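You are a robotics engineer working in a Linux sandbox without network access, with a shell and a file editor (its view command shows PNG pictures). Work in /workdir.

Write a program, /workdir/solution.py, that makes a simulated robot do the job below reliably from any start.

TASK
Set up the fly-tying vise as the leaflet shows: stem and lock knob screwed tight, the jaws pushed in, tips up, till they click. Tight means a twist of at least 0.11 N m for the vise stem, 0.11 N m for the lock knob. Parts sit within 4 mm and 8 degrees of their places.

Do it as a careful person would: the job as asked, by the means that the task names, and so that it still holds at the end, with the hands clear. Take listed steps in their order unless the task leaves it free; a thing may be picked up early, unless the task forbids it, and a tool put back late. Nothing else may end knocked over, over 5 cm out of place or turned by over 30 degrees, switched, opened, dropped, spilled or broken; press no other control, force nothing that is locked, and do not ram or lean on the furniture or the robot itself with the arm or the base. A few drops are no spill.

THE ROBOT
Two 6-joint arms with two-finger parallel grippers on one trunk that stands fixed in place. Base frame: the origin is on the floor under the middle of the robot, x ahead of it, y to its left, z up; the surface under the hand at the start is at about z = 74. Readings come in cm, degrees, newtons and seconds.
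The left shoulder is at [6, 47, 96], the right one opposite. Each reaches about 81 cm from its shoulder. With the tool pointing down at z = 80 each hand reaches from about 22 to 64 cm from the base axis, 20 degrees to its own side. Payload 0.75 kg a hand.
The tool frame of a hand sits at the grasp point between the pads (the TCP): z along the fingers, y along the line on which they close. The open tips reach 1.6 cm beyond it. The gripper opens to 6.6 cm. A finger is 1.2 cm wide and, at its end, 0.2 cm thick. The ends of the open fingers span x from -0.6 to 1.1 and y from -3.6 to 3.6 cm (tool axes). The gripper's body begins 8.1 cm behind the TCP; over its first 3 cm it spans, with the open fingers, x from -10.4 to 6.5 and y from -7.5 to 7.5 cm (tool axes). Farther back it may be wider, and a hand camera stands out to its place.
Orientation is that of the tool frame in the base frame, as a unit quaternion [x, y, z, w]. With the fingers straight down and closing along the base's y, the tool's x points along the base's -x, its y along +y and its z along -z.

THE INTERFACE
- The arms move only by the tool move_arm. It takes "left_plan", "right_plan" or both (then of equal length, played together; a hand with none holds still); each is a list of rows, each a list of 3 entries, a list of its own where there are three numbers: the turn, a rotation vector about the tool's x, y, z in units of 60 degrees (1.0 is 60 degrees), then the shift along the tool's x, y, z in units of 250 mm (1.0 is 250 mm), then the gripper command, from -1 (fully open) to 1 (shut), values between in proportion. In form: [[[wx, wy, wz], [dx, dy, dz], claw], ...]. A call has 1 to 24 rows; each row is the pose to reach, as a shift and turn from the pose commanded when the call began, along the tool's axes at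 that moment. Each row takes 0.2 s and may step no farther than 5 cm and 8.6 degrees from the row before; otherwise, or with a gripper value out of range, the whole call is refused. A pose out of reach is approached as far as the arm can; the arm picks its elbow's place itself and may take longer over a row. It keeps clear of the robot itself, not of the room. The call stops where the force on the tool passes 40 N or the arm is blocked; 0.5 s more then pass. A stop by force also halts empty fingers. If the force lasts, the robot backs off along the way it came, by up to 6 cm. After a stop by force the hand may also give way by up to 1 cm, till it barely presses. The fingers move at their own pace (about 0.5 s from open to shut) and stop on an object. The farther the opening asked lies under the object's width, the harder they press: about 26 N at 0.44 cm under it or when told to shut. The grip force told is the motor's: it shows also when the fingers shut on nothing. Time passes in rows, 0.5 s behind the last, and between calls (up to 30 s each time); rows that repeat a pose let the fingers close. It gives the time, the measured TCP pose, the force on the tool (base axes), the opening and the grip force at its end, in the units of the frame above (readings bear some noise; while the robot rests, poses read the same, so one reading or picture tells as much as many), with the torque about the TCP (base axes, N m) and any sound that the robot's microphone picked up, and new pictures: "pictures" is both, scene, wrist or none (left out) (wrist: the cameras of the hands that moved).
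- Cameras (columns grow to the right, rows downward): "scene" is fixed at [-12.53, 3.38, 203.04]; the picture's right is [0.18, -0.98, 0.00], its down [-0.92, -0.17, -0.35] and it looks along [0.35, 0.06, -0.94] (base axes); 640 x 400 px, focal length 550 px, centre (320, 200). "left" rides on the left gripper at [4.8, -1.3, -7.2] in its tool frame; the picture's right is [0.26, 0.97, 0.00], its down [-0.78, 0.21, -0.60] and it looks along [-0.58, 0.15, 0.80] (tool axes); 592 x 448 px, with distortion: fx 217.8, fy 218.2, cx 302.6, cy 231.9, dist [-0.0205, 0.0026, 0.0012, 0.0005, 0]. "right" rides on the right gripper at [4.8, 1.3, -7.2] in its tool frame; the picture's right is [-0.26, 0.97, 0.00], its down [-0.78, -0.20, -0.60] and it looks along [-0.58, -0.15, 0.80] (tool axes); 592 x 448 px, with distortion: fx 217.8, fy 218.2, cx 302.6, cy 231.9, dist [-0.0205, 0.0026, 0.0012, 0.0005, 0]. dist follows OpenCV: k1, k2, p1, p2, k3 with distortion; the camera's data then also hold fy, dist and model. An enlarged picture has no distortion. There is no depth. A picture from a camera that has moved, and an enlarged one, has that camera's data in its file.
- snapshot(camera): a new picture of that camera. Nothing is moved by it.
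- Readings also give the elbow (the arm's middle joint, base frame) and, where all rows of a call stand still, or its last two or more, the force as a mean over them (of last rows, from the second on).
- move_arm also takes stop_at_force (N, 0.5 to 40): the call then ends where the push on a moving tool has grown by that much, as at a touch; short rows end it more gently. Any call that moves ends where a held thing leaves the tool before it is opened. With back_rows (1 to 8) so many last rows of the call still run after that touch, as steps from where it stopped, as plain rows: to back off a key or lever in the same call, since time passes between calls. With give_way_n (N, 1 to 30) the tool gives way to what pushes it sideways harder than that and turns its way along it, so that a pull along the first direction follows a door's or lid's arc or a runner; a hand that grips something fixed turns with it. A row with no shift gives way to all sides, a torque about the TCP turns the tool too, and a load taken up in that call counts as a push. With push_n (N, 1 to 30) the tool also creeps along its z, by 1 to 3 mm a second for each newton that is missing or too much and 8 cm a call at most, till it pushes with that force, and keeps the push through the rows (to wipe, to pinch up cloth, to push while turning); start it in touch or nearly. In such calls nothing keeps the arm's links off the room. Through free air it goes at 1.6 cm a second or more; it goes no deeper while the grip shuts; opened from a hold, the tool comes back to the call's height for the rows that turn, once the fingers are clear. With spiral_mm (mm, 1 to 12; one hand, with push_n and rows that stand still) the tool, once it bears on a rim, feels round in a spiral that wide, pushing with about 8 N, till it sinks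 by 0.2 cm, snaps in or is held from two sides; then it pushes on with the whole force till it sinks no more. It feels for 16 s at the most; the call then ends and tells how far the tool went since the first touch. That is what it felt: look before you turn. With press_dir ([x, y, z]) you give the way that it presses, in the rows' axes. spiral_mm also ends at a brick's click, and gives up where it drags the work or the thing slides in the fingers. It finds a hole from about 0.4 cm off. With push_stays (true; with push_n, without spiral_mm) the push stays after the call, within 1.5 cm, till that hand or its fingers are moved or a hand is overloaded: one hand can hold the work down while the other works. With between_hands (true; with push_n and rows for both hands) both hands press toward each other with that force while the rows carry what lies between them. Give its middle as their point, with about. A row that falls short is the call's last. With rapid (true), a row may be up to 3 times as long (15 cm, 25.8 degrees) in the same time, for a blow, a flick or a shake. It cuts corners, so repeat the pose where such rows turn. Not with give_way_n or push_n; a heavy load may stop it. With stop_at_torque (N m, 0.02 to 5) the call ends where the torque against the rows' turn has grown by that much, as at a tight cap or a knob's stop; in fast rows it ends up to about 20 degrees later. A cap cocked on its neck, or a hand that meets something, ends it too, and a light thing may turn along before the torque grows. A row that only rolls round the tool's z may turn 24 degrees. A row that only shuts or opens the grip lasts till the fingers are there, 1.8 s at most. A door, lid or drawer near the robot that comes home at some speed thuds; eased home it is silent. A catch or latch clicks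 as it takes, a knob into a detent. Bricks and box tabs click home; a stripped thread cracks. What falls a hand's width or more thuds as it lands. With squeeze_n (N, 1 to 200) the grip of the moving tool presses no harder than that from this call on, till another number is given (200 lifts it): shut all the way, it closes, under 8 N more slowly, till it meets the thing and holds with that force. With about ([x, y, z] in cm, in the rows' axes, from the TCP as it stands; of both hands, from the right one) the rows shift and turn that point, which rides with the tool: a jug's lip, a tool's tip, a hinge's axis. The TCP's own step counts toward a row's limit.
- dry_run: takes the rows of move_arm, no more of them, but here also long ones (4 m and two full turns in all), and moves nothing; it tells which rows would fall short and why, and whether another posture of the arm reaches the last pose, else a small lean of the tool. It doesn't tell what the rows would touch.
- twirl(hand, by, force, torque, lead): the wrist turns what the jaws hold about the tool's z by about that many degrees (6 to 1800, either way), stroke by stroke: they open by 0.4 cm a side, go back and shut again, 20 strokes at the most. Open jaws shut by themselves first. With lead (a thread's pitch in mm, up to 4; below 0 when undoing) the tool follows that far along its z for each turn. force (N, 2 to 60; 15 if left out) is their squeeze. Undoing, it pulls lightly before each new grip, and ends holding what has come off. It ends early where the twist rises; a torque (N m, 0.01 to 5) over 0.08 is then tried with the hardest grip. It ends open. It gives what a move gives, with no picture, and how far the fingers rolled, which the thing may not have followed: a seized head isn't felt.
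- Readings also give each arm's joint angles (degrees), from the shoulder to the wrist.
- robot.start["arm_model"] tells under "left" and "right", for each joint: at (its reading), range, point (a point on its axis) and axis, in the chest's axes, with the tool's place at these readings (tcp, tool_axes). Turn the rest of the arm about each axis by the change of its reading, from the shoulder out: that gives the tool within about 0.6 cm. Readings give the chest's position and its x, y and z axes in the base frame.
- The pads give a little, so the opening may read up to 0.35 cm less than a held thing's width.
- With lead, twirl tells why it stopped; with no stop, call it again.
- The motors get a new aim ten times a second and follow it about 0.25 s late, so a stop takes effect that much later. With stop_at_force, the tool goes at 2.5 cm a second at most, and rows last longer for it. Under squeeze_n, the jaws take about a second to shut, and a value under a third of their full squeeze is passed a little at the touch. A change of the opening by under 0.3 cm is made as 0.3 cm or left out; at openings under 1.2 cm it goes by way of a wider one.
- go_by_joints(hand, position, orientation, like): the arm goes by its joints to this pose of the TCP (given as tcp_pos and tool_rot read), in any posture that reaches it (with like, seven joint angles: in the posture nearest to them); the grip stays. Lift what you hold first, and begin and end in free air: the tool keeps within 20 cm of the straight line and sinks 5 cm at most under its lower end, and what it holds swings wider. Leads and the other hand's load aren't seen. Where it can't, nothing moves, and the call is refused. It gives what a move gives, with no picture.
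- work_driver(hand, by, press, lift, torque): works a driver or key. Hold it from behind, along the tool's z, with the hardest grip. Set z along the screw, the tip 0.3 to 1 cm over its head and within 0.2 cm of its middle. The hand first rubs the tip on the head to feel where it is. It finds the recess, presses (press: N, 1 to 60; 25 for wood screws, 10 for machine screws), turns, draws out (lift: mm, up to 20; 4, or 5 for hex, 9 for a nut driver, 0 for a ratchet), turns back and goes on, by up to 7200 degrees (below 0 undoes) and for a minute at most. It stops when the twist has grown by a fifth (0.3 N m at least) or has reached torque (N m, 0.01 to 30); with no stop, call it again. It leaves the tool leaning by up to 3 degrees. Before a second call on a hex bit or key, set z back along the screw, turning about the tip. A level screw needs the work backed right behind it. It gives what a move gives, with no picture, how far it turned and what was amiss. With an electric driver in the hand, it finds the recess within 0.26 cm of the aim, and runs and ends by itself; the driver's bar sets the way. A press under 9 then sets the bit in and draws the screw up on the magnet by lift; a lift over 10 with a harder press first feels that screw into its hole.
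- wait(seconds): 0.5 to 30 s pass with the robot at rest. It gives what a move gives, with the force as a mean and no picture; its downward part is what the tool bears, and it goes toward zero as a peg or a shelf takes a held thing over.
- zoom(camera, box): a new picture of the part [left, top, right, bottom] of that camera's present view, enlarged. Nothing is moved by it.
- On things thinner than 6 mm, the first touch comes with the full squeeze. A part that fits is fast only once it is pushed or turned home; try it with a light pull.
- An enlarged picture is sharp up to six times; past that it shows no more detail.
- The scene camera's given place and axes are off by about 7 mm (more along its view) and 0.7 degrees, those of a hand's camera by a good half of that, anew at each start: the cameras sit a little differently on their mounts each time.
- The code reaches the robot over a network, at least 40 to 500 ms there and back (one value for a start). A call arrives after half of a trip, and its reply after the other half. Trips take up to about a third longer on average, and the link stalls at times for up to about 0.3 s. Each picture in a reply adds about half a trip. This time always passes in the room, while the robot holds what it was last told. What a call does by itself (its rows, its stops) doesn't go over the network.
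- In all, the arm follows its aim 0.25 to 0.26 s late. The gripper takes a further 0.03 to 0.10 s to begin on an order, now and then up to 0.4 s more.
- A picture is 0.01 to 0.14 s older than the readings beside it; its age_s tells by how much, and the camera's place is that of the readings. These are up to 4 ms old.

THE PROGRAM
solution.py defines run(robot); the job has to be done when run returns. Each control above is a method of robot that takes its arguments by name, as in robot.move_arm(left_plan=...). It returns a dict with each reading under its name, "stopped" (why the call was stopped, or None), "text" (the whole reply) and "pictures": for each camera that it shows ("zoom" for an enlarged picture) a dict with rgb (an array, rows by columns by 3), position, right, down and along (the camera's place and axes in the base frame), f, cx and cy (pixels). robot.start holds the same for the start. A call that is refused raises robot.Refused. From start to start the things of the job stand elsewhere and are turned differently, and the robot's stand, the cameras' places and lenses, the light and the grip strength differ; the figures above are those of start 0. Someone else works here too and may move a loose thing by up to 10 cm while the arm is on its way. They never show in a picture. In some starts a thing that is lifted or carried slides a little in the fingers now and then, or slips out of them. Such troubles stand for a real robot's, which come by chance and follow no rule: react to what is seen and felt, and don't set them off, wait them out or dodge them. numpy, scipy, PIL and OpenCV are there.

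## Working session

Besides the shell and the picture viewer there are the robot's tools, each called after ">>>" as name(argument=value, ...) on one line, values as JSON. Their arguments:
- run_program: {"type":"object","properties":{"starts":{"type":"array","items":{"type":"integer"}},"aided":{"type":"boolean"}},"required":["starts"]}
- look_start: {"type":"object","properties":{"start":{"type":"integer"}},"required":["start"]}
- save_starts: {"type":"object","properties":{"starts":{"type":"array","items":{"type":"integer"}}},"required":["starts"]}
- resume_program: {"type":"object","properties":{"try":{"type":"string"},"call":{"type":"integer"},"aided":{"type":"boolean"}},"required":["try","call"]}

Start 0 reads:
time_s: 0.0
left_tcp_pos: [36.94, 19.49, 98.13]
left_tool_rot: [0.002, 1.0, 0.007, -0.009]
left_contact_force: [0.6, 1.0, 0.5]
left_wrist_torque: [0.0, 0.01, -0.02]
left_finger_gap: 6.59
left_grip_force: 0.1
left_joint angles: [41.6, 12.7, 0.0, 88.5, 0.1, 80.0, 41.4]
left_elbow: [15.3, 38.8, 124.0]
right_tcp_pos: [33.57, -10.8, 104.32]
right_tool_rot: [-0.003, 1.0, -0.009, -0.007]
right_contact_force: [-0.6, -0.4, -0.2]
right_wrist_torque: [-0.03, 0.01, 0.0]
right_finger_gap: 6.59
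right_grip_force: 0.0
right_joint angles: [52.7, 20.4, 0.0, 65.3, 0.1, 95.6, 52.3]
right_elbow: [15.69, -34.19, 121.99]
chest position: [-0.01, 0.02, 95.99]
chest axes: [[1.0, 0.0, 0.0], [0.0, 1.0, 0.0], [0.0, 0.0, 1.0]]
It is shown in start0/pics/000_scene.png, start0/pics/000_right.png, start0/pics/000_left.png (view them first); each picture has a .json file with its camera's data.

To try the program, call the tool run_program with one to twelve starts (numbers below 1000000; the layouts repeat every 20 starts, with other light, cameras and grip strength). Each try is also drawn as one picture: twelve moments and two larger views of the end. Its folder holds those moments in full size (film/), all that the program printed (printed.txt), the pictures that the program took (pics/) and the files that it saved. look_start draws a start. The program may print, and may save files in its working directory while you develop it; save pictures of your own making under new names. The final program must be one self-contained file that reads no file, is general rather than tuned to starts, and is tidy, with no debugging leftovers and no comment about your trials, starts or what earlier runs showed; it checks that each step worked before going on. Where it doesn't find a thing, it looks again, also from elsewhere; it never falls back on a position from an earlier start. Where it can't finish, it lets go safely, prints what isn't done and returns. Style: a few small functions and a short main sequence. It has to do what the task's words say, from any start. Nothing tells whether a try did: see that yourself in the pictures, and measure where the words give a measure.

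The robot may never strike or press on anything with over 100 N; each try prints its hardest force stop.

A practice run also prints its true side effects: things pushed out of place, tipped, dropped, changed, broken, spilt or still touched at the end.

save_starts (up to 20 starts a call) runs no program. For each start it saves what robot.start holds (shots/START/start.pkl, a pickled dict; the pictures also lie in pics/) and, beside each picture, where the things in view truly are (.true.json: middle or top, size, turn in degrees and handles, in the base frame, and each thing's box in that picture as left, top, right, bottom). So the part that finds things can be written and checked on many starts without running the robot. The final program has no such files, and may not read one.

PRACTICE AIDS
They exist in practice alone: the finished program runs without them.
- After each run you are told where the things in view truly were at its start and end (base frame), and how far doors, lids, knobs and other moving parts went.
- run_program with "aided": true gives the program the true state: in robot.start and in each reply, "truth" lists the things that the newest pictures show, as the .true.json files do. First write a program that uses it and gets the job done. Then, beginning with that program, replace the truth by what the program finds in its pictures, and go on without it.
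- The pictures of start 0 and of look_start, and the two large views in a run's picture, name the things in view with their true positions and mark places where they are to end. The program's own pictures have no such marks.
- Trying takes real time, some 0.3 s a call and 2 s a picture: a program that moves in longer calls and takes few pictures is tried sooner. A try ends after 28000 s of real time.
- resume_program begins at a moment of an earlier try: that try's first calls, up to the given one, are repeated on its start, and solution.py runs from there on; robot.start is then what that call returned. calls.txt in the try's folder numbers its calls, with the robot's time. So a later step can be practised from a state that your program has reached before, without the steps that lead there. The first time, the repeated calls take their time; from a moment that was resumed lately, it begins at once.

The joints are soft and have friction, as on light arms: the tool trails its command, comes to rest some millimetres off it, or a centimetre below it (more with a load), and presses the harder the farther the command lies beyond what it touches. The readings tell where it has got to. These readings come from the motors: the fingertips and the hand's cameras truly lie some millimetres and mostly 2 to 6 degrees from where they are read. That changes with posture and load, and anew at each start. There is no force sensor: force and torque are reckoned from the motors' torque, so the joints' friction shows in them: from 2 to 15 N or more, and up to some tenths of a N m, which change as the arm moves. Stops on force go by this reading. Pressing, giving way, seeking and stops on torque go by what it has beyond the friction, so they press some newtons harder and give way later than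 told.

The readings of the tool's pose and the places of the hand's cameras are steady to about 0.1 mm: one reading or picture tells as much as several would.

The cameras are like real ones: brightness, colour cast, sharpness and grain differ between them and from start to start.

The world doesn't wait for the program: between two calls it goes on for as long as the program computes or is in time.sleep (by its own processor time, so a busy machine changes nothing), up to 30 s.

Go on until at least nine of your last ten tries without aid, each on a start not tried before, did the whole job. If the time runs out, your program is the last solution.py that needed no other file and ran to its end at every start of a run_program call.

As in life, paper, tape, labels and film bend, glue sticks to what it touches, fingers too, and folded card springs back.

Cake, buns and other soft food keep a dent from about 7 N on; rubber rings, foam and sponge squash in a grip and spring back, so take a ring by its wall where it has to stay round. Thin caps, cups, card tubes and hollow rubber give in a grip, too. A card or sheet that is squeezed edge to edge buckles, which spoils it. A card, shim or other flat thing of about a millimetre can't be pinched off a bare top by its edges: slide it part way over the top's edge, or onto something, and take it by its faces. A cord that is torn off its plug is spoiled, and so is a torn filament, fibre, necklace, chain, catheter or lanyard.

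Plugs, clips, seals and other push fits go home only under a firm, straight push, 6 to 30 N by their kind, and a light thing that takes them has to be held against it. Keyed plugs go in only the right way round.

```bash
cd /workdir; ls -laR . | head -50; cat start0/pics/*.json
```

```text
.:
total 16
drwxr-xr-x  4 agent agent 4096 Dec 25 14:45 .
drwxr-xr-x 22 root  root  4096 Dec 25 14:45 ..
drwxr-xr-x  2 agent agent 4096 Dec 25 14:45 pics
drwxr-xr-x  3 agent agent 4096 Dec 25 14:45 start0

./pics:
total 8
drwxr-xr-x 2 agent agent 4096 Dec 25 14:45 .
drwxr-xr-x 4 agent agent 4096 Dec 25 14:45 ..

./start0:
total 12
drwxr-xr-x 3 agent agent 4096 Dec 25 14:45 .
drwxr-xr-x 4 agent agent 4096 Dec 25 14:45 ..
drwxr-xr-x 2 agent agent 4096 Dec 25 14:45 pics

./start0/pics:
total 1096
drwxr-xr-x 2 agent agent   4096 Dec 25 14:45 .
drwxr-xr-x 3 agent agent   4096 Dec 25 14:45 ..
-rw-r--r-- 1 agent agent    272 Jan  1  1970 000_left.json
-rw-r--r-- 1 agent agent 380469 Jan  1  1970 000_left.png
-rw-r--r-- 1 agent agent    273 Jan  1  1970 000_right.json
-rw-r--r-- 1 agent agent 309461 Jan  1  1970 000_right.png
-rw-r--r-- 1 agent agent    195 Jan  1  1970 000_scene.json
-rw-r--r-- 1 agent agent 408733 Jan  1  1970 000_scene.png
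{"position": [32.15, 18.2, 105.42], "right": [-0.2535, 0.9671, 0.0182], "down": [0.7862, 0.195, 0.5863], "along": [0.5636, 0.1629, -0.8098], "f": 217.8, "cx": 302.6, "cy": 231.9, "fy": 218.2, "dist": [-0.0205, 0.0026, 0.0012, 0.0005, 0], "model": "radial", "age_s": 0.021}{"position": [28.89, -9.38, 111.49], "right": [0.2494, 0.9682, -0.0205], "down": [0.7857, -0.19, 0.5887], "along": [0.5661, -0.163, -0.8081], "f": 217.8, "cx": 302.6, "cy": 231.9, "fy": 218.2, "dist": [-0.0205, 0.0026, 0.0012, 0.0005, 0], "model": "radial", "age_s": 0.023}{"position": [-12.53, 3.38, 203.04], "right": [0.1775, -0.9841, 0.0], "down": [-0.9209, -0.1661, -0.3526], "along": [0.347, 0.0626, -0.9358], "f": 549.5, "cx": 320.0, "cy": 200.0, "age_s": 0.043}
```

View /workdir/start0/pics/000_scene.png

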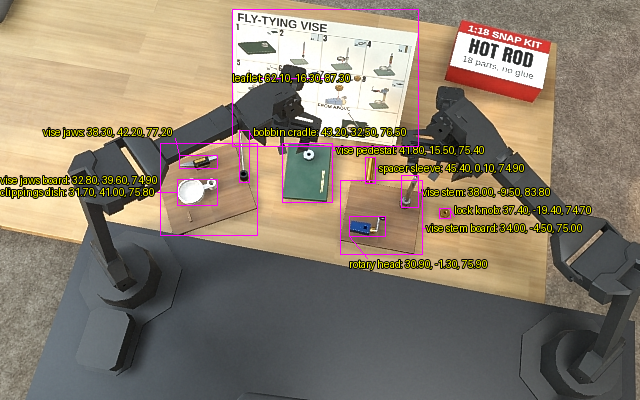

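View /workdir/start0/pics/000_right.png

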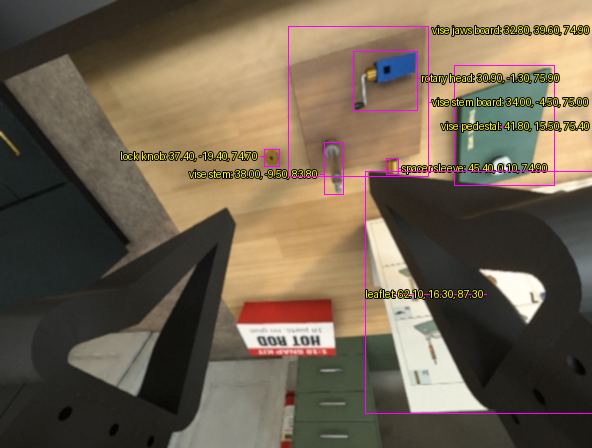

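View /workdir/start0/pics/000_left.png

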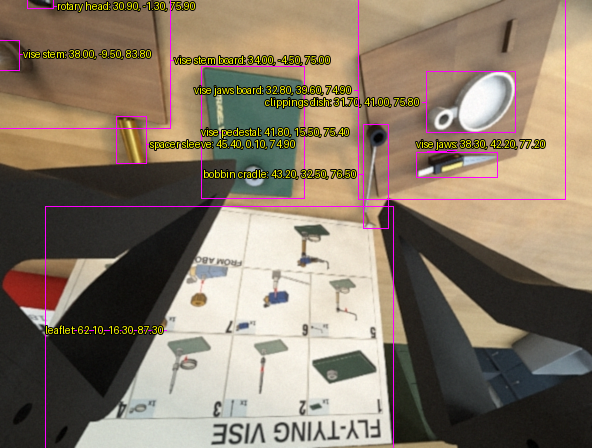

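>>> save_starts(starts=[0,1,2,3,4,5,6,7,8,9,10,11,12,13,14,15,16,17,18,19])

```text
shots/0: start.pkl, pics/000_scene.true.json, pics/000_right.true.json, pics/000_left.true.json
shots/1: start.pkl, pics/000_scene.true.json, pics/000_right.true.json, pics/000_left.true.json
shots/2: start.pkl, pics/000_scene.true.json, pics/000_right.true.json, pics/000_left.true.json
shots/3: start.pkl, pics/000_scene.true.json, pics/000_right.true.json, pics/000_left.true.json
shots/4: start.pkl, pics/000_scene.true.json, pics/000_right.true.json, pics/000_left.true.json
shots/5: start.pkl, pics/000_scene.true.json, pics/000_right.true.json, pics/000_left.true.json
shots/6: start.pkl, pics/000_scene.true.json, pics/000_right.true.json, pics/000_left.true.json
shots/7: start.pkl, pics/000_scene.true.json, pics/000_right.true.json, pics/000_left.true.json
shots/8: start.pkl, pics/000_scene.true.json, pics/000_right.true.json, pics/000_left.true.json
shots/9: start.pkl, pics/000_scene.true.json, pics/000_right.true.json, pics/000_left.true.json
shots/10: start.pkl, pics/000_scene.true.json, pics/000_right.true.json, pics/000_left.true.json
shots/11: start.pkl, pics/000_scene.true.json, pics/000_right.true.json, pics/000_left.true.json
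shots/12: start.pkl, pics/000_scene.true.json, pics/000_right.true.json, pics/000_left.true.json
shots/13: start.pkl, pics/000_scene.true.json, pics/000_right.true.json, pics/000_left.true.json
shots/14: start.pkl, pics/000_scene.true.json, pics/000_right.true.json, pics/000_left.true.json
shots/15: start.pkl, pics/000_scene.true.json, pics/000_right.true.json, pics/000_left.true.json
shots/16: start.pkl, pics/000_scene.true.json, pics/000_right.true.json, pics/000_left.true.json
shots/17: start.pkl, pics/000_scene.true.json, pics/000_right.true.json, pics/000_left.true.json
shots/18: start.pkl, pics/000_scene.true.json, pics/000_right.true.json, pics/000_left.true.json
shots/19: start.pkl, pics/000_scene.true.json, pics/000_right.true.json, pics/000_left.true.json
```

```bash
cd /workdir; nproc; free -g; python3 -c "import cv2, numpy, scipy; print(cv2.__version__, numpy.__version__, scipy.__version__)"; pip list 2>/dev/null | head -50; which gcc g++ cc
```

```text
2
               total        used        free      shared  buff/cache   available
Mem:               3           0           3           0           0           3
Swap:              0           0           0
4.12.0 2.3.5 1.16.1which: no gcc in (/usr/local/sbin:/usr/local/bin:/usr/sbin:/usr/bin:/sbin:/bin)
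which: no g++ in (/usr/local/sbin:/usr/local/bin:/usr/sbin:/usr/bin:/sbin:/bin)
which: no cc in (/usr/local/sbin:/usr/local/bin:/usr/sbin:/usr/bin:/sbin:/bin)
```

```bash
cd /workdir; ls shots/0 shots/0/pics; cat shots/0/pics/000_scene.true.json; echo; python3 -c "
import pickle
d=pickle.load(open('shots/0/start.pkl','rb'))
for k,v in d.items():
    if k=='pictures':
        for c,p in v.items(): print(c,{a:(b if a!='rgb' else b.shape) for a,b in p.items()})
    else: print(k,repr(v))
"; python3 -V; python3 -c "help('modules')" 2>/dev/null | tail -70
```

```text
shots/0:
pics
start.pkl

shots/0/pics:
000_left.json
000_left.png
000_left.true.json
000_right.json
000_right.png
000_right.true.json
000_scene.json
000_scene.png
000_scene.true.json
{"time_s": 0.0, "things": [{"name": "vise pedestal", "centre": [41.8, 15.5, 75.4], "size": [15.0, 11.0, 2.8], "yaw": 6.0, "tilt": 0, "foot_top_z": [74.0, 76.8], "box": [282, 143, 332, 202]}, {"name": "clippings dish", "centre": [31.7, 41.0, 75.8], "size": [9.7, 6.4, 2.0], "yaw": -59.0, "tilt": 0, "foot_top_z": [74.8, 76.8], "box": [177, 179, 217, 205]}, {"name": "spacer sleeve", "centre": [45.4, 0.1, 74.9], "size": [1.8, 1.8, 6.5], "yaw": 92.0, "tilt": 90, "foot_top_z": [73.6, 76.1], "box": [365, 157, 375, 183]}, {"name": "bobbin cradle", "centre": [43.2, 32.5, 76.5], "size": [14.3, 2.3, 4.8], "yaw": -161.0, "tilt": 8, "foot_top_z": [73.1, 79.9], "box": [239, 130, 249, 182]}, {"name": "rotary head", "centre": [30.9, -1.3, 75.9], "size": [2.2, 5.1, 7.9], "yaw": 76.0, "tilt": 90, "foot_top_z": [74.8, 77.0], "box": [349, 216, 385, 236]}, {"name": "vise stem", "centre": [38.0, -9.5, 83.8], "size": [2.2, 2.2, 17.6], "yaw": -90.0, "tilt": 0, "foot_top_z": [75.0, 92.6], "box": [401, 175, 418, 207]}, {"name": "lock knob", "centre": [37.4,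 -19.4, 74.7], "size": [2.4, 2.4, 1.5], "yaw": 163.0, "tilt": 0, "foot_top_z": [74.0, 75.5], "box": [439, 208, 450, 218]}, {"name": "vise jaws", "centre": [38.3, 42.2, 77.2], "size": [2.8, 1.6, 9.2], "yaw": 98.0, "tilt": 90, "foot_top_z": [75.8, 78.6], "box": [179, 155, 217, 168]}, {"name": "leaflet", "centre": [62.1, 16.3, 87.3], "size": [42.0, 19.3, 26.5], "yaw": -88.0, "tilt": 0, "foot_top_z": [74.0, 100.5], "box": [232, 9, 418, 146]}, {"name": "vise stem board", "centre": [34.0, -4.5, 75.0], "size": [18.0, 16.0, 2.0], "yaw": -90.0, "tilt": 0, "foot_top_z": [74.0, 76.0], "box": [340, 180, 422, 254]}, {"name": "vise jaws board", "centre": [32.8, 39.6, 74.9], "size": [21.0, 19.0, 1.8], "yaw": -59.0, "tilt": 0, "foot_top_z": [74.0, 75.8], "box": [160, 143, 257, 235]}]}
stopped None
text 'time_s: 0.0\nleft_tcp_pos: [36.94, 19.49, 98.13]\nleft_tool_rot: [0.002, 1.0, 0.007, -0.009]\nleft_contact_force: [0.6, 1.0, 0.5]\nleft_wrist_torque: [0.0, 0.01, -0.02]\nleft_finger_gap: 6.59\nleft_grip_force: 0.1\nleft_joint angles: [41.6, 12.7, 0.0, 88.5, 0.1, 80.0, 41.4]\nleft_elbow: [15.3, 38.8, 124.0]\nright_tcp_pos: [33.57, -10.8, 104.32]\nright_tool_rot: [-0.003, 1.0, -0.009, -0.007]\nright_contact_force: [-0.6, -0.4, -0.2]\nright_wrist_torque: [-0.03, 0.01, 0.0]\nright_finger_gap: 6.59\nright_grip_force: 0.0\nright_joint angles: [52.7, 20.4, 0.0, 65.3, 0.1, 95.6, 52.3]\nright_elbow: [15.69, -34.19, 121.99]\nchest position: [-0.01, 0.02, 95.99]\nchest axes: [[1.0, 0.0, 0.0], [0.0, 1.0, 0.0], [0.0, 0.0, 1.0]]'
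time_s 0.0
left_tcp_pos [36.94, 19.49, 98.13]
left_tool_rot [0.002, 1.0, 0.007, -0.009]
left_contact_force [0.6, 1.0, 0.5]
left_wrist_torque [0.0, 0.01, -0.02]
left_finger_gap 6.59
left_grip_force 0.1
left_joint angles [41.6, 12.7, 0.0, 88.5, 0.1, 80.0, 41.4]
left_elbow [15.3, 38.8, 124.0]
right_tcp_pos [33.57, -10.8, 104.32]
right_tool_rot [-0.003, 1.0, -0.009, -0.007]
right_contact_force [-0.6, -0.4, -0.2]
right_wrist_torque [-0.03, 0.01, 0.0]
right_finger_gap 6.59
right_grip_force 0.0
right_joint angles [52.7, 20.4, 0.0, 65.3, 0.1, 95.6, 52.3]
right_elbow [15.69, -34.19, 121.99]
chest position [-0.01, 0.02, 95.99]
chest axes [[1.0, 0.0, 0.0], [0.0, 1.0, 0.0], [0.0, 0.0, 1.0]]
scene {'position': array([-12.53,   3.38, 203.04]), 'right': array([ 0.1775, -0.9841,  0.    ]), 'down': array([-0.9209, -0.1661, -0.3526]), 'along': array([ 0.347 ,  0.0626, -0.9358]), 'f': 549.5, 'cx': 320.0, 'cy': 200.0, 'age_s': 0.043, 'rgb': (400, 640, 3)}
right {'position': array([ 28.89,  -9.38, 111.49]), 'right': array([ 0.2494,  0.9682, -0.0205]), 'down': array([ 0.7857, -0.19  ,  0.5887]), 'along': array([ 0.5661, -0.163 , -0.8081]), 'f': 217.8, 'cx': 302.6, 'cy': 231.9, 'fy': 218.2, 'dist': array([-0.0205,  0.0026,  0.0012,  0.0005,  0.    ]), 'model': 'radial', 'age_s': 0.023, 'rgb': (448, 592, 3)}
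left {'position': array([ 32.15,  18.2 , 105.42]), 'right': array([-0.2535,  0.9671,  0.0182]), 'down': array([0.7862, 0.195 , 0.5863]), 'along': array([ 0.5636,  0.1629, -0.8098]), 'f': 217.8, 'cx': 302.6, 'cy': 231.9, 'fy': 218.2, 'dist': array([-0.0205,  0.0026,  0.0012,  0.0005,  0.    ]), 'model': 'radial', 'age_s': 0.021, 'rgb': (448, 592, 3)}
arm_model {'left': {'at': [41.63, 12.71, 0.0, 88.55, 0.06, 80.03, 41.4], 'range': [[-175.0, 175.0], [-104.0, 70.0], [0.0, 0.0], [2.0, 178.0], [-175.0, 175.0], [-105.0, 126.0], [-175.0, 175.0]], 'point': [[6.0, 47.0, -4.8], [6.0, 47.0, 0.0], [6.0, 47.0, 0.0], [15.27, 38.76, 27.96], [29.93, 25.72, 24.05], [37.26, 19.21, 22.1], [37.08, 19.36, 11.63]], 'axis': [[0.0, 0.0, -1.0], [0.6644, 0.7474, 0.0], [0.0, 0.0, 0.0], [0.6644, 0.7474, 0.0], [-0.733, 0.6516, 0.1952], [0.6642, 0.7475, -0.001], [0.0174, -0.0142, 0.9997]], 'slides': [False, False, False, False, False, False, False], 'tcp': [36.92, 19.49, 2.13], 'tool_axes': [[-0.9999, 0.003, 0.0167], [0.0032, 0.9999, 0.0141], [-0.0167, 0.0142, -0.9998]]}, 'right': {'at': [52.7, 20.4, 0.0, 65.31, 0.06, 95.61, 52.31], 'range': [[-175.0, 175.0], [-104.0, 70.0], [0.0, 0.0], [2.0, 178.0], [-175.0, 175.0], [-105.0, 126.0], [-175.0, 175.0]], 'point': [[6.0, -47.0, -4.81], [6.0, -47.0, 0.0], [6.0, -47.0, 0.0], [15.72, -34.24, 26.04], [27.8, -18.38, 27.54], [33.84, -10.44, 28.29], [33.69, -10.63, 17.82]], 'axis': [[0.0, 0.0, 1.0], [-0.7955, 0.6059, 0.0], [0.0, 0.0, 0.0], [-0.7955, 0.6059, 0.0], [0.6042, 0.7933, 0.0748], [-0.7956, 0.6059, 0.0011], [-0.0148, -0.0177, -0.9997]], 'slides': [False, False, False, False, False, False, False], 'tcp': [33.56, -10.8, 8.32], 'tool_axes': [[-0.9999, -0.0061, 0.0141], [-0.0064, 0.9998, -0.0176], [-0.014, -0.0177, -0.9997]]}}
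Python 3.13.15
_blake2             _testclinic_limited gettext             shlex
_bz2                _testexternalinspection glfw                shutil
_codecs             _testimportmultiple glob                signal
_codecs_cn          _testinternalcapi   graphlib            site
_codecs_hk          _testlimitedcapi    grp                 smtplib
_codecs_iso2022     _testmultiphase     gzip                socket
_codecs_jp          _testsinglephase    hashlib             socketserver
_codecs_kr          _thread             heapq               sqlite3
_codecs_tw          _threading_local    hmac                sre_compile
_collections        _tokenize           html                sre_constants
_collections_abc    _tracemalloc        http                sre_parse
_colorize           _typing             idlelib             ssl
_compat_pickle      _uuid               imaplib             stat
_compression        _warnings           importlib           statistics
_contextvars        _weakref            importlib_resources string
_csv                _weakrefset         inspect             stringprep
_ctypes             _xxtestfuzz         io                  struct
_ctypes_test        _zoneinfo           ipaddress           subprocess
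_curses             abc                 itertools           symtable
_curses_panel       absl                json                sys
_datetime           antigravity         keyword             sysconfig
_dbm                argparse            linecache           syslog
_decimal            array               locale              tabnanny
_elementtree        ast                 logging             tarfile
_functools          asyncio             lzma                tempfile
_gdbm               atexit              mailbox             termios
_hashlib            base64              marshal             test
_heapq              bdb                 math                textwrap
_imp                binascii            mimetypes           this
_interpchannels     bisect              mmap                threading
_interpqueues       builtins            modulefinder        time
_interpreters       bz2                 mujoco              timeit
_io                 cProfile            multiprocessing     tkinter
_ios_support        calendar            netrc               token
_json               cmath               ntpath              tokenize
_locale             cmd                 nturl2path          tomllib
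_lsprof             code                numbers             trace
_lzma               codecs              numpy               traceback
_markupbase         codeop              opcode              tracemalloc
_md5                collections         operator            tty
_multibytecodec     colorsys            optparse            turtle
_multiprocessing    compileall          os                  turtledemo
_opcode             concurrent          pathlib             types
_opcode_metadata    configparser        pdb                 typing
_operator           contextlib          pickle              typing_extensions
_osx_support        contextvars         pickletools         unicodedata
_pickle             copy                pkgutil             unittest
_posixshmem         copyreg             platform            urllib
_posixsubprocess    csv                 plistlib            uuid
_py_abc             ctypes              poplib              venv
_pydatetime         curses              posix               warnings
_pydecimal          cv2                 posixpath           wave
_pyio               dataclasses         pprint              weakref
_pylong             datetime            profile             webbrowser
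_pyrepl             dbm                 pstats              wsgiref
_queue              decimal             pty                 xml
_random             difflib             pwd                 xmlrpc
_sha1               dis                 py_compile          xxlimited
_sha2               doctest             pyclbr              xxlimited_35
_sha3               email               pydoc               xxsubtype
_signal             encodings           pydoc_data          zipapp
_sitebuiltins       ensurepip           pyexpat             zipfile
_socket             enum                queue               zipimport
_sqlite3            errno               quopri              zipp
_sre                etils               random              zlib
_ssl                faulthandler        re                  zoneinfo

Enter any module name to get more help.  Or, type "modules spam" to search
for modules whose name or summary contain the string "spam".
```

```bash
cd /workdir; mkdir -p v; python3 -c "
from PIL import Image
for k in range(4):
    im=Image.new('RGB',(1920,800))
    for i in range(5):
        s=k*5+i
        im.paste(Image.open(f'shots/{s}/pics/000_scene.png'),((i%3)*640,(i//3)*400))
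    im.save(f'v/sc{k}.png')
"
```

```text
(no output)
```

View /workdir/v/sc0.png

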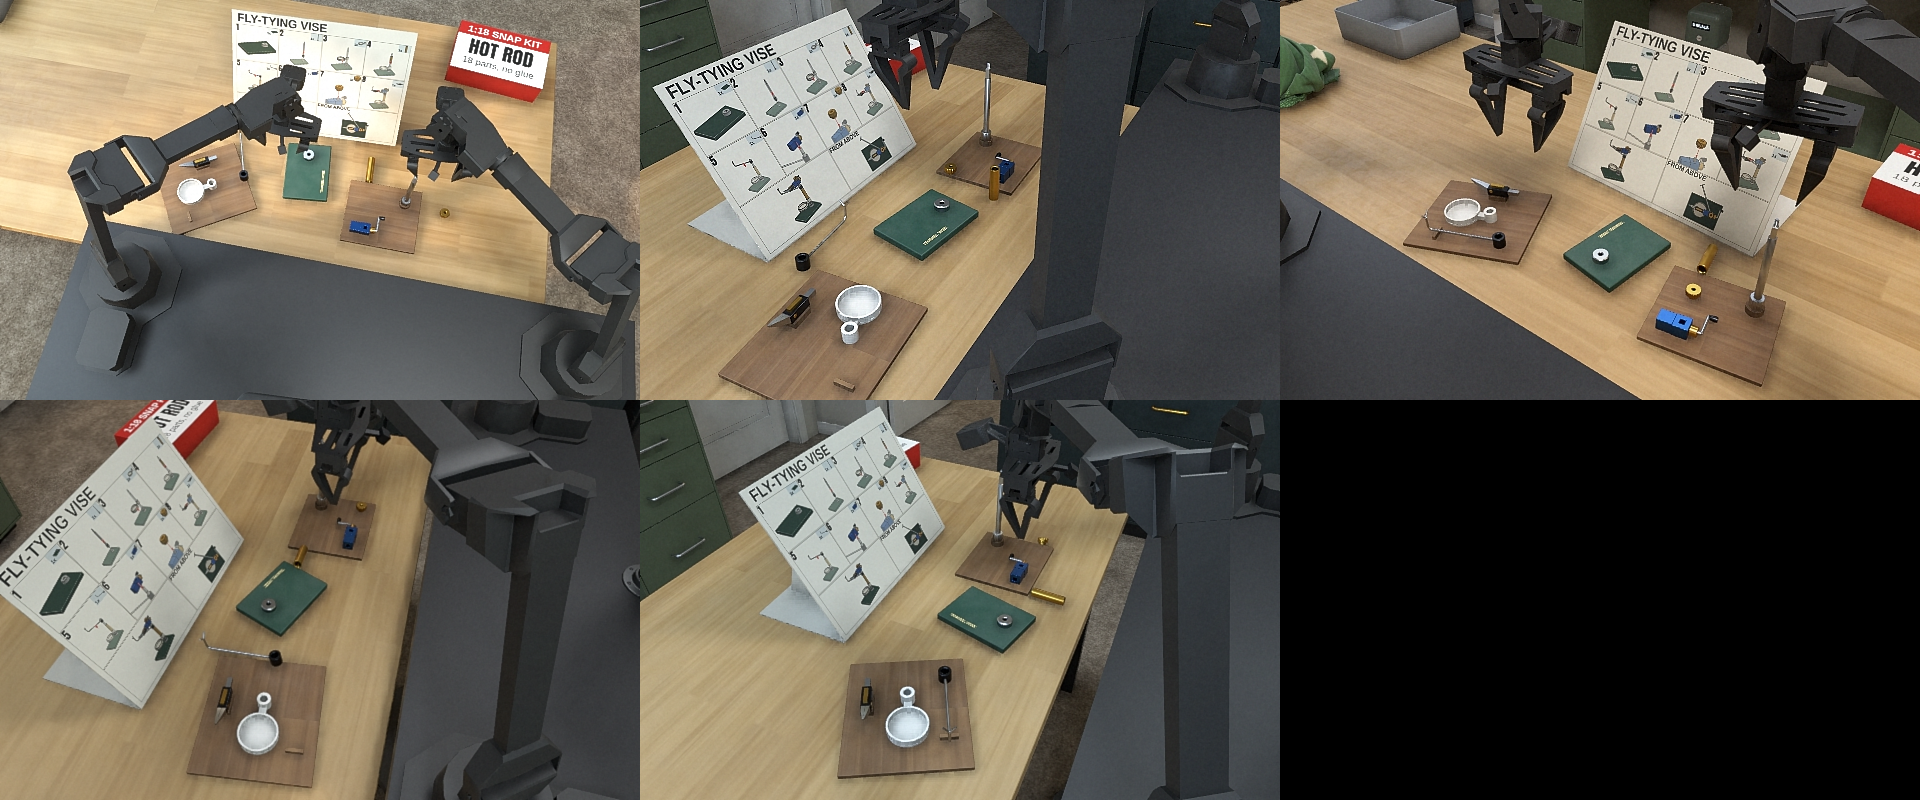

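View /workdir/v/sc1.png

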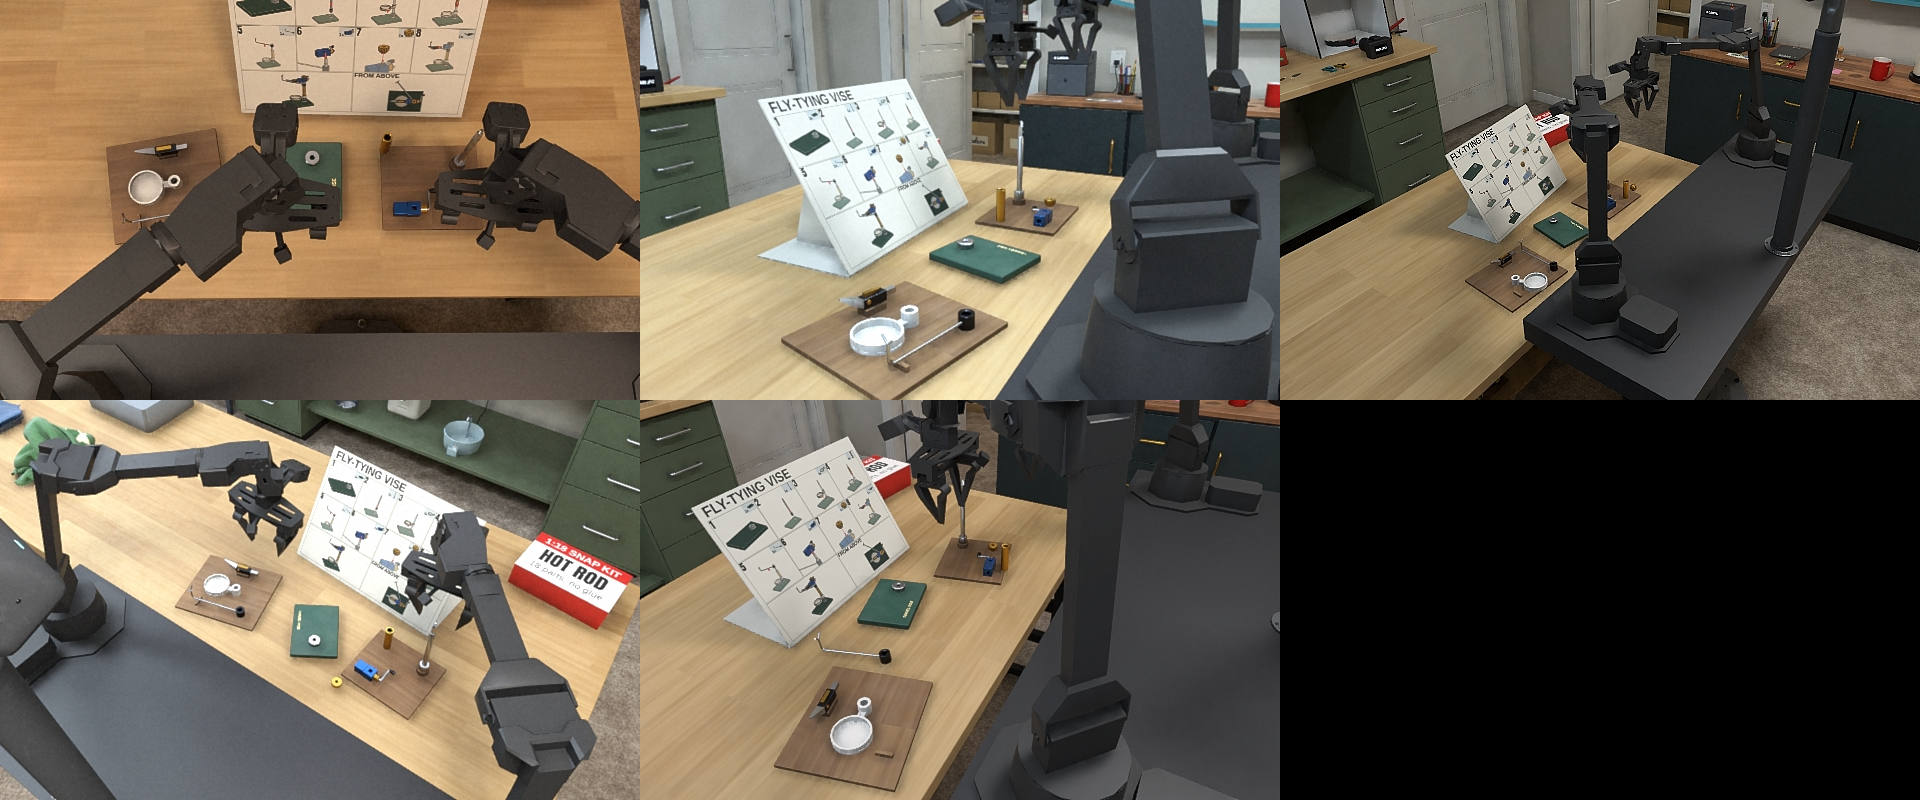

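```bash
cd /workdir; python3 -c "
import json,pickle
for s in range(20):
    d=json.load(open(f'shots/{s}/pics/000_scene.true.json'))
    st=pickle.load(open(f'shots/{s}/start.pkl','rb'))
    print('--',s, st['left_tcp_pos'], st['right_tcp_pos'], st['chest position'], st['pictures']['scene']['position'], st['pictures']['scene']['f'])
    for t in d['things']:
        print('  %-16s'%t['name'],t['centre'],t['size'],t['yaw'],t['tilt'], {k:v for k,v in t.items() if k not in ('name','centre','size','yaw','tilt','box','foot_top_z')} or '')
" | head -130
```

```text
-- 0 [36.94, 19.49, 98.13] [33.57, -10.8, 104.32] [-0.01, 0.02, 95.99] [-12.53   3.38 203.04] 549.5
  vise pedestal    [41.8, 15.5, 75.4] [15.0, 11.0, 2.8] 6.0 0 
  clippings dish   [31.7, 41.0, 75.8] [9.7, 6.4, 2.0] -59.0 0 
  spacer sleeve    [45.4, 0.1, 74.9] [1.8, 1.8, 6.5] 92.0 90 
  bobbin cradle    [43.2, 32.5, 76.5] [14.3, 2.3, 4.8] -161.0 8 
  rotary head      [30.9, -1.3, 75.9] [2.2, 5.1, 7.9] 76.0 90 
  vise stem        [38.0, -9.5, 83.8] [2.2, 2.2, 17.6] -90.0 0 
  lock knob        [37.4, -19.4, 74.7] [2.4, 2.4, 1.5] 163.0 0 
  vise jaws        [38.3, 42.2, 77.2] [2.8, 1.6, 9.2] 98.0 90 
  leaflet          [62.1, 16.3, 87.3] [42.0, 19.3, 26.5] -88.0 0 
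  vise stem board  [34.0, -4.5, 75.0] [18.0, 16.0, 2.0] -90.0 0 
  vise jaws board  [32.8, 39.6, 74.9] [21.0, 19.0, 1.8] -59.0 0 
-- 1 [34.7, 23.33, 104.84] [32.73, -13.26, 100.76] [-0.0, 0.01, 96.0] [ -2.18  74.65 132.51] 549.5
  vise pedestal    [40.5, 14.0, 75.4] [15.0, 11.0, 2.8] -98.0 0 
  clippings dish   [37.4, 36.7, 75.8] [9.7, 6.4, 2.0] 117.0 0 
  spacer sleeve    [34.5, 0.9, 77.2] [1.8, 1.8, 6.5] -72.0 0 
  bobbin cradle    [52.6, 26.3, 76.1] [14.3, 2.3, 4.8] 100.0 4 
  rotary head      [37.0, -6.9, 75.9] [2.2, 5.1, 7.9] 77.0 90 
  vise stem        [44.5, -14.8, 83.8] [2.2, 2.2, 17.6] -88.0 0 
  lock knob        [45.1, -1.4, 75.5] [2.4, 2.4, 1.5] -99.0 0 
  vise jaws        [44.2, 41.6, 77.2] [2.8, 1.6, 9.2] 77.0 90 
  vise stem board  [40.3, -9.9, 75.0] [18.0, 16.0, 2.0] -88.0 0 
  vise jaws board  [38.1, 41.6, 74.9] [21.0, 19.0, 1.8] -84.0 0 
  leaflet          [66.6, 13.6, 87.3] [42.0, 19.3, 26.5] -90.0 0 
-- 2 [32.73, 13.47, 100.06] [37.09, -19.14, 102.72] [0.0, 0.0, 95.99] [-13.   -31.69 138.82] 549.5
  vise pedestal    [43.8, 4.7, 75.4] [15.0, 11.0, 2.8] 170.0 0 
  clippings dish   [36.0, 31.4, 75.8] [9.7, 6.4, 2.0] -68.0 0 
  spacer sleeve    [50.4, -8.6, 75.3] [1.8, 1.8, 6.5] -78.0 97 
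  bobbin cradle    [31.1, 27.6, 77.2] [14.3, 2.3, 4.8] -68.0 0 
  rotary head      [36.4, -12.3, 75.9] [2.2, 5.1, 7.9] 82.0 90 
  vise stem        [44.8, -19.2, 83.8] [2.2, 2.2, 17.6] -81.0 0 
  lock knob        [42.1, -10.3, 75.5] [2.4, 2.4, 1.5] -179.0 0 
  vise jaws        [42.7, 31.6, 77.2] [2.8, 1.6, 9.2] 103.0 90 
  vise stem board  [40.1, -14.9, 75.0] [18.0, 16.0, 2.0] -81.0 0 
  vise jaws board  [36.9, 29.9, 74.9] [21.0, 19.0, 1.8] -68.0 0 
  leaflet          [67.1, 5.9, 87.3] [42.0, 19.3, 26.5] -95.0 0 
-- 3 [33.51, 11.34, 102.73] [33.04, -12.19, 99.67] [-0.01, 0.01, 96.01] [ 21.27  71.17 149.2 ] 503.7
  vise pedestal    [43.1, 12.0, 75.4] [15.0, 11.0, 2.8] 69.0 0 
  clippings dish   [38.7, 38.4, 75.8] [9.7, 6.4, 2.0] -82.0 0 
  spacer sleeve    [42.5, 1.3, 75.7] [1.8, 1.8, 6.5] 6.0 75 
  bobbin cradle    [46.1, 26.3, 76.5] [14.3, 2.3, 4.8] 179.0 8 
  rotary head      [35.2, -7.8, 75.9] [2.2, 5.1, 7.9] 79.0 90 
  vise stem        [42.4, -15.8, 83.8] [2.2, 2.2, 17.6] -89.0 0 
  lock knob        [33.5, -17.0, 75.5] [2.4, 2.4, 1.5] -89.0 0 
  vise jaws        [45.2, 36.9, 77.2] [2.8, 1.6, 9.2] 74.0 90 
  vise stem board  [38.4, -10.9, 75.0] [18.0, 16.0, 2.0] -89.0 0 
  vise jaws board  [39.2, 36.7, 74.9] [21.0, 19.0, 1.8] -82.0 0 
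  leaflet          [66.8, 18.8, 87.3] [42.0, 19.3, 26.5] -94.0 0 
-- 4 [34.73, 5.92, 98.15] [34.93, -22.92, 101.52] [0.02, 0.0, 96.01] [ 15.55  70.87 137.82] 508.3
  vise pedestal    [40.6, 4.7, 75.4] [15.0, 11.0, 2.8] 167.0 0 
  clippings dish   [42.6, 31.1, 75.8] [9.7, 6.4, 2.0] -61.0 0 
  spacer sleeve    [32.1, -6.3, 74.9] [1.8, 1.8, 6.5] -92.0 90 
  bobbin cradle    [38.2, 26.7, 77.2] [14.3, 2.3, 4.8] -61.0 0 
  rotary head      [40.9, -11.3, 75.9] [2.2, 5.1, 7.9] 76.0 90 
  vise stem        [48.0, -19.5, 83.8] [2.2, 2.2, 17.6] -90.0 0 
  lock knob        [39.0, -24.5, 75.0] [2.4, 2.4, 1.5] 75.0 31 
  vise jaws        [49.1, 32.1, 77.2] [2.8, 1.6, 9.2] 110.0 90 
  vise stem board  [44.0, -14.5, 75.0] [18.0, 16.0, 2.0] -90.0 0 
  vise jaws board  [43.6, 29.7, 74.9] [21.0, 19.0, 1.8] -61.0 0 
  leaflet          [71.0, 0.0, 87.3] [42.0, 19.3, 26.5] -89.0 0 
-- 5 [31.65, 15.87, 103.48] [33.43, -11.18, 98.82] [-0.0, 0.01, 95.99] [ 16.7    9.14 172.26] 549.5
  vise pedestal    [45.2, 12.2, 75.4] [15.0, 11.0, 2.8] -1.0 0 
  clippings dish   [44.3, 41.1, 75.8] [9.7, 6.4, 2.0] -80.0 0 
  spacer sleeve    [51.3, -1.2, 78.0] [1.8, 1.8, 6.5] -99.0 0 
  bobbin cradle    [38.7, 38.4, 77.2] [14.3, 2.3, 4.8] -80.0 0 
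  rotary head      [40.9, -6.3, 75.9] [2.2, 5.1, 7.9] 71.0 90 
  vise stem        [48.0, -14.5, 83.8] [2.2, 2.2, 17.6] -90.0 0 
  lock knob        [41.1, -19.5, 74.9] [2.4, 2.4, 1.5] 84.0 10 
  vise jaws        [50.9, 39.9, 77.2] [2.8, 1.6, 9.2] 91.0 90 
  vise stem board  [44.0, -9.5, 75.0] [18.0, 16.0, 2.0] -90.0 0 
  vise jaws board  [44.8, 39.4, 74.9] [21.0, 19.0, 1.8] -80.0 0 
  leaflet          [68.1, 4.5, 87.3] [42.0, 19.3, 26.5] -92.0 0 
-- 6 [33.66, 11.04, 101.62] [31.81, -15.57, 106.17] [0.01, -0.01, 96.0] [  3.55  86.89 110.36] 549.5
  vise pedestal    [37.7, 10.6, 75.4] [15.0, 11.0, 2.8] -14.0 0 
  clippings dish   [38.5, 37.8, 75.8] [9.7, 6.4, 2.0] -104.0 0 
  spacer sleeve    [42.3, -7.4, 78.0] [1.8, 1.8, 6.5] 61.0 0 
  bobbin cradle    [32.3, 37.6, 77.2] [14.3, 2.3, 4.8] -104.0 0 
  rotary head      [35.9, -11.3, 75.9] [2.2, 5.1, 7.9] 75.0 90 
  vise stem        [43.0, -19.5, 83.8] [2.2, 2.2, 17.6] -90.0 0 
  lock knob        [36.6, -21.1, 75.5] [2.4, 2.4, 1.5] 7.0 0 
  vise jaws        [44.0, 34.0, 77.2] [2.8, 1.6, 9.2] 67.0 90 
  vise stem board  [39.0, -14.5, 75.0] [18.0, 16.0, 2.0] -90.0 0 
  leaflet          [63.3, 4.3, 87.3] [42.0, 19.3, 26.5] -90.0 0 
  vise jaws board  [38.3, 36.0, 74.9] [21.0, 19.0, 1.8] -104.0 0 
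-- 7 [31.42, 16.36, 103.17] [32.68, -13.48, 105.69] [0.0, 0.01, 96.0] [-50.53 124.96 172.55] 549.5
  vise pedestal    [40.3, 18.3, 75.4] [15.0, 11.0, 2.8] -11.0 0 
  clippings dish   [31.6, 43.1, 75.8] [9.7, 6.4, 2.0] 31.0 0 
  spacer sleeve    [34.5, -8.5, 78.0] [1.8, 1.8, 6.5] -75.0 0 
  bobbin cradle    [36.2, 34.1, 76.9] [14.3, 2.3, 4.8] 175.0 4 
  rotary head      [36.5, -1.3, 75.9] [2.2, 5.1, 7.9] 78.0 90 
  vise stem        [43.4, -9.7, 83.8] [2.2, 2.2, 17.6] -92.0 0 
  lock knob        [35.6, -14.9, 75.2] [2.4, 2.4, 1.5] 175.0 90 
  vise jaws        [42.9, 41.3, 77.2] [2.8, 1.6, 9.2] 75.0 90 
  vise stem board  [39.6, -4.5, 75.0] [18.0, 16.0, 2.0] -92.0 0 
  leaflet          [64.6, 15.3, 87.3] [42.0, 19.3, 26.5] -81.0 0 
  vise jaws board  [36.9, 42.4, 74.9] [21.0, 19.0, 1.8] -94.0 0 
-- 8 [32.74, 13.48, 105.12] [35.11, -22.65, 105.86] [0.02, -0.01, 96.02] [-24.81 -38.8  179.78] 549.5
  vise pedestal    [38.9, 6.0, 75.4] [15.0, 11.0, 2.8] -148.0 0 
  clippings dish   [36.4, 32.7, 75.8] [9.7, 6.4, 2.0] -76.0 0 
  spacer sleeve    [44.7, -10.3, 78.0] [1.8, 1.8, 6.5] -94.0 0 
  bobbin cradle    [31.0, 29.6, 77.2] [14.3, 2.3, 4.8] -76.0 0 
  rotary head      [36.9, -11.6, 75.9] [2.2, 5.1, 7.9] 69.0 90 
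  vise stem        [43.4, -20.2, 83.8] [2.2, 2.2, 17.6] -94.0 0 
  lock knob        [29.8, -6.1, 74.7] [2.4, 2.4, 1.5] -168.0 0 
  vise jaws        [43.0, 31.9, 77.2] [2.8, 1.6, 9.2] 95.0 90 
  vise stem board  [39.8, -14.9, 75.0] [18.0, 16.0, 2.0] -94.0 0 
  vise jaws board  [37.0, 31.0, 74.9] [21.0, 19.0, 1.8] -76.0 0 
  leaflet          [64.8, 3.2, 87.3] [42.0, 19.3, 26.5] -96.0 0 
-- 9 [36.72, 19.89, 102.37] [33.15, -12.09, 97.88] [0.0, 0.0, 96.0] [  2.59  79.77 136.02] 464.9
  vise pedestal    [52.4, 16.7, 75.4] [15.0, 11.0, 2.8] -74.0 0 
  clippings dish   [39.1, 46.8, 75.8] [9.7, 6.4, 2.0] -75.0 0 
  spacer sleeve    [36.3, -6.1, 78.0] [1.8, 1.8, 6.5] 104.0 0 
  bobbin cradle    [50.3, 32.9, 76.1] [14.3, 2.3, 4.8] -165.0 4 
  rotary head      [41.0, -5.1, 75.9] [2.2, 5.1, 7.9] 101.0 90 
  vise stem        [50.0, -11.1, 83.8] [2.2, 2.2, 17.6] -75.0 0 
  lock knob        [42.4, -12.9, 75.5] [2.4, 2.4, 1.5] 91.0 0 
  vise jaws        [45.7, 46.1, 77.2] [2.8, 1.6, 9.2] 87.0 90 
  vise stem board  [44.8, -7.3, 75.0] [18.0, 16.0, 2.0] -75.0 0 
  vise jaws board  [39.8, 45.1, 74.9] [21.0, 19.0, 1.8] -75.0 0 
  leaflet          [71.8, 16.1, 87.3] [42.0, 19.3, 26.5] -90.0 0 
-- 10 [33.58, 11.07, 101.02] [27.36, -9.05, 105.33] [0.01, 0.01, 95.99] [  3.69  76.15 131.21] 493.6
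  vise pedestal    [49.7, 12.7, 75.4] [15.0, 11.0, 2.8] -14.0 0 
  clippings dish   [36.4, 36.1, 75.8] [9.7, 6.4, 2.0] -108.0 0 
  spacer sleeve    [50.8, -3.7, 78.0] [1.8, 1.8, 6.5] -38.0 0 
  bobbin cradle    [36.9, 27.5, 76.9] [14.3, 2.3, 4.8] 0.0 4 
  rotary head      [40.9, -6.3, 75.9] [2.2, 5.1, 7.9] 74.0 90 
  vise stem        [48.0, -14.5, 83.8] [2.2, 2.2, 17.6] -90.0 0 
  lock knob        [36.4, -15.4, 75.5] [2.4, 2.4, 1.5] -55.0 0 
  vise jaws        [42.9, 35.3, 77.2] [2.8, 1.6, 9.2] 56.0 90 
  vise stem board  [44.0, -9.5, 75.0] [18.0, 16.0, 2.0] -90.0 0 
```

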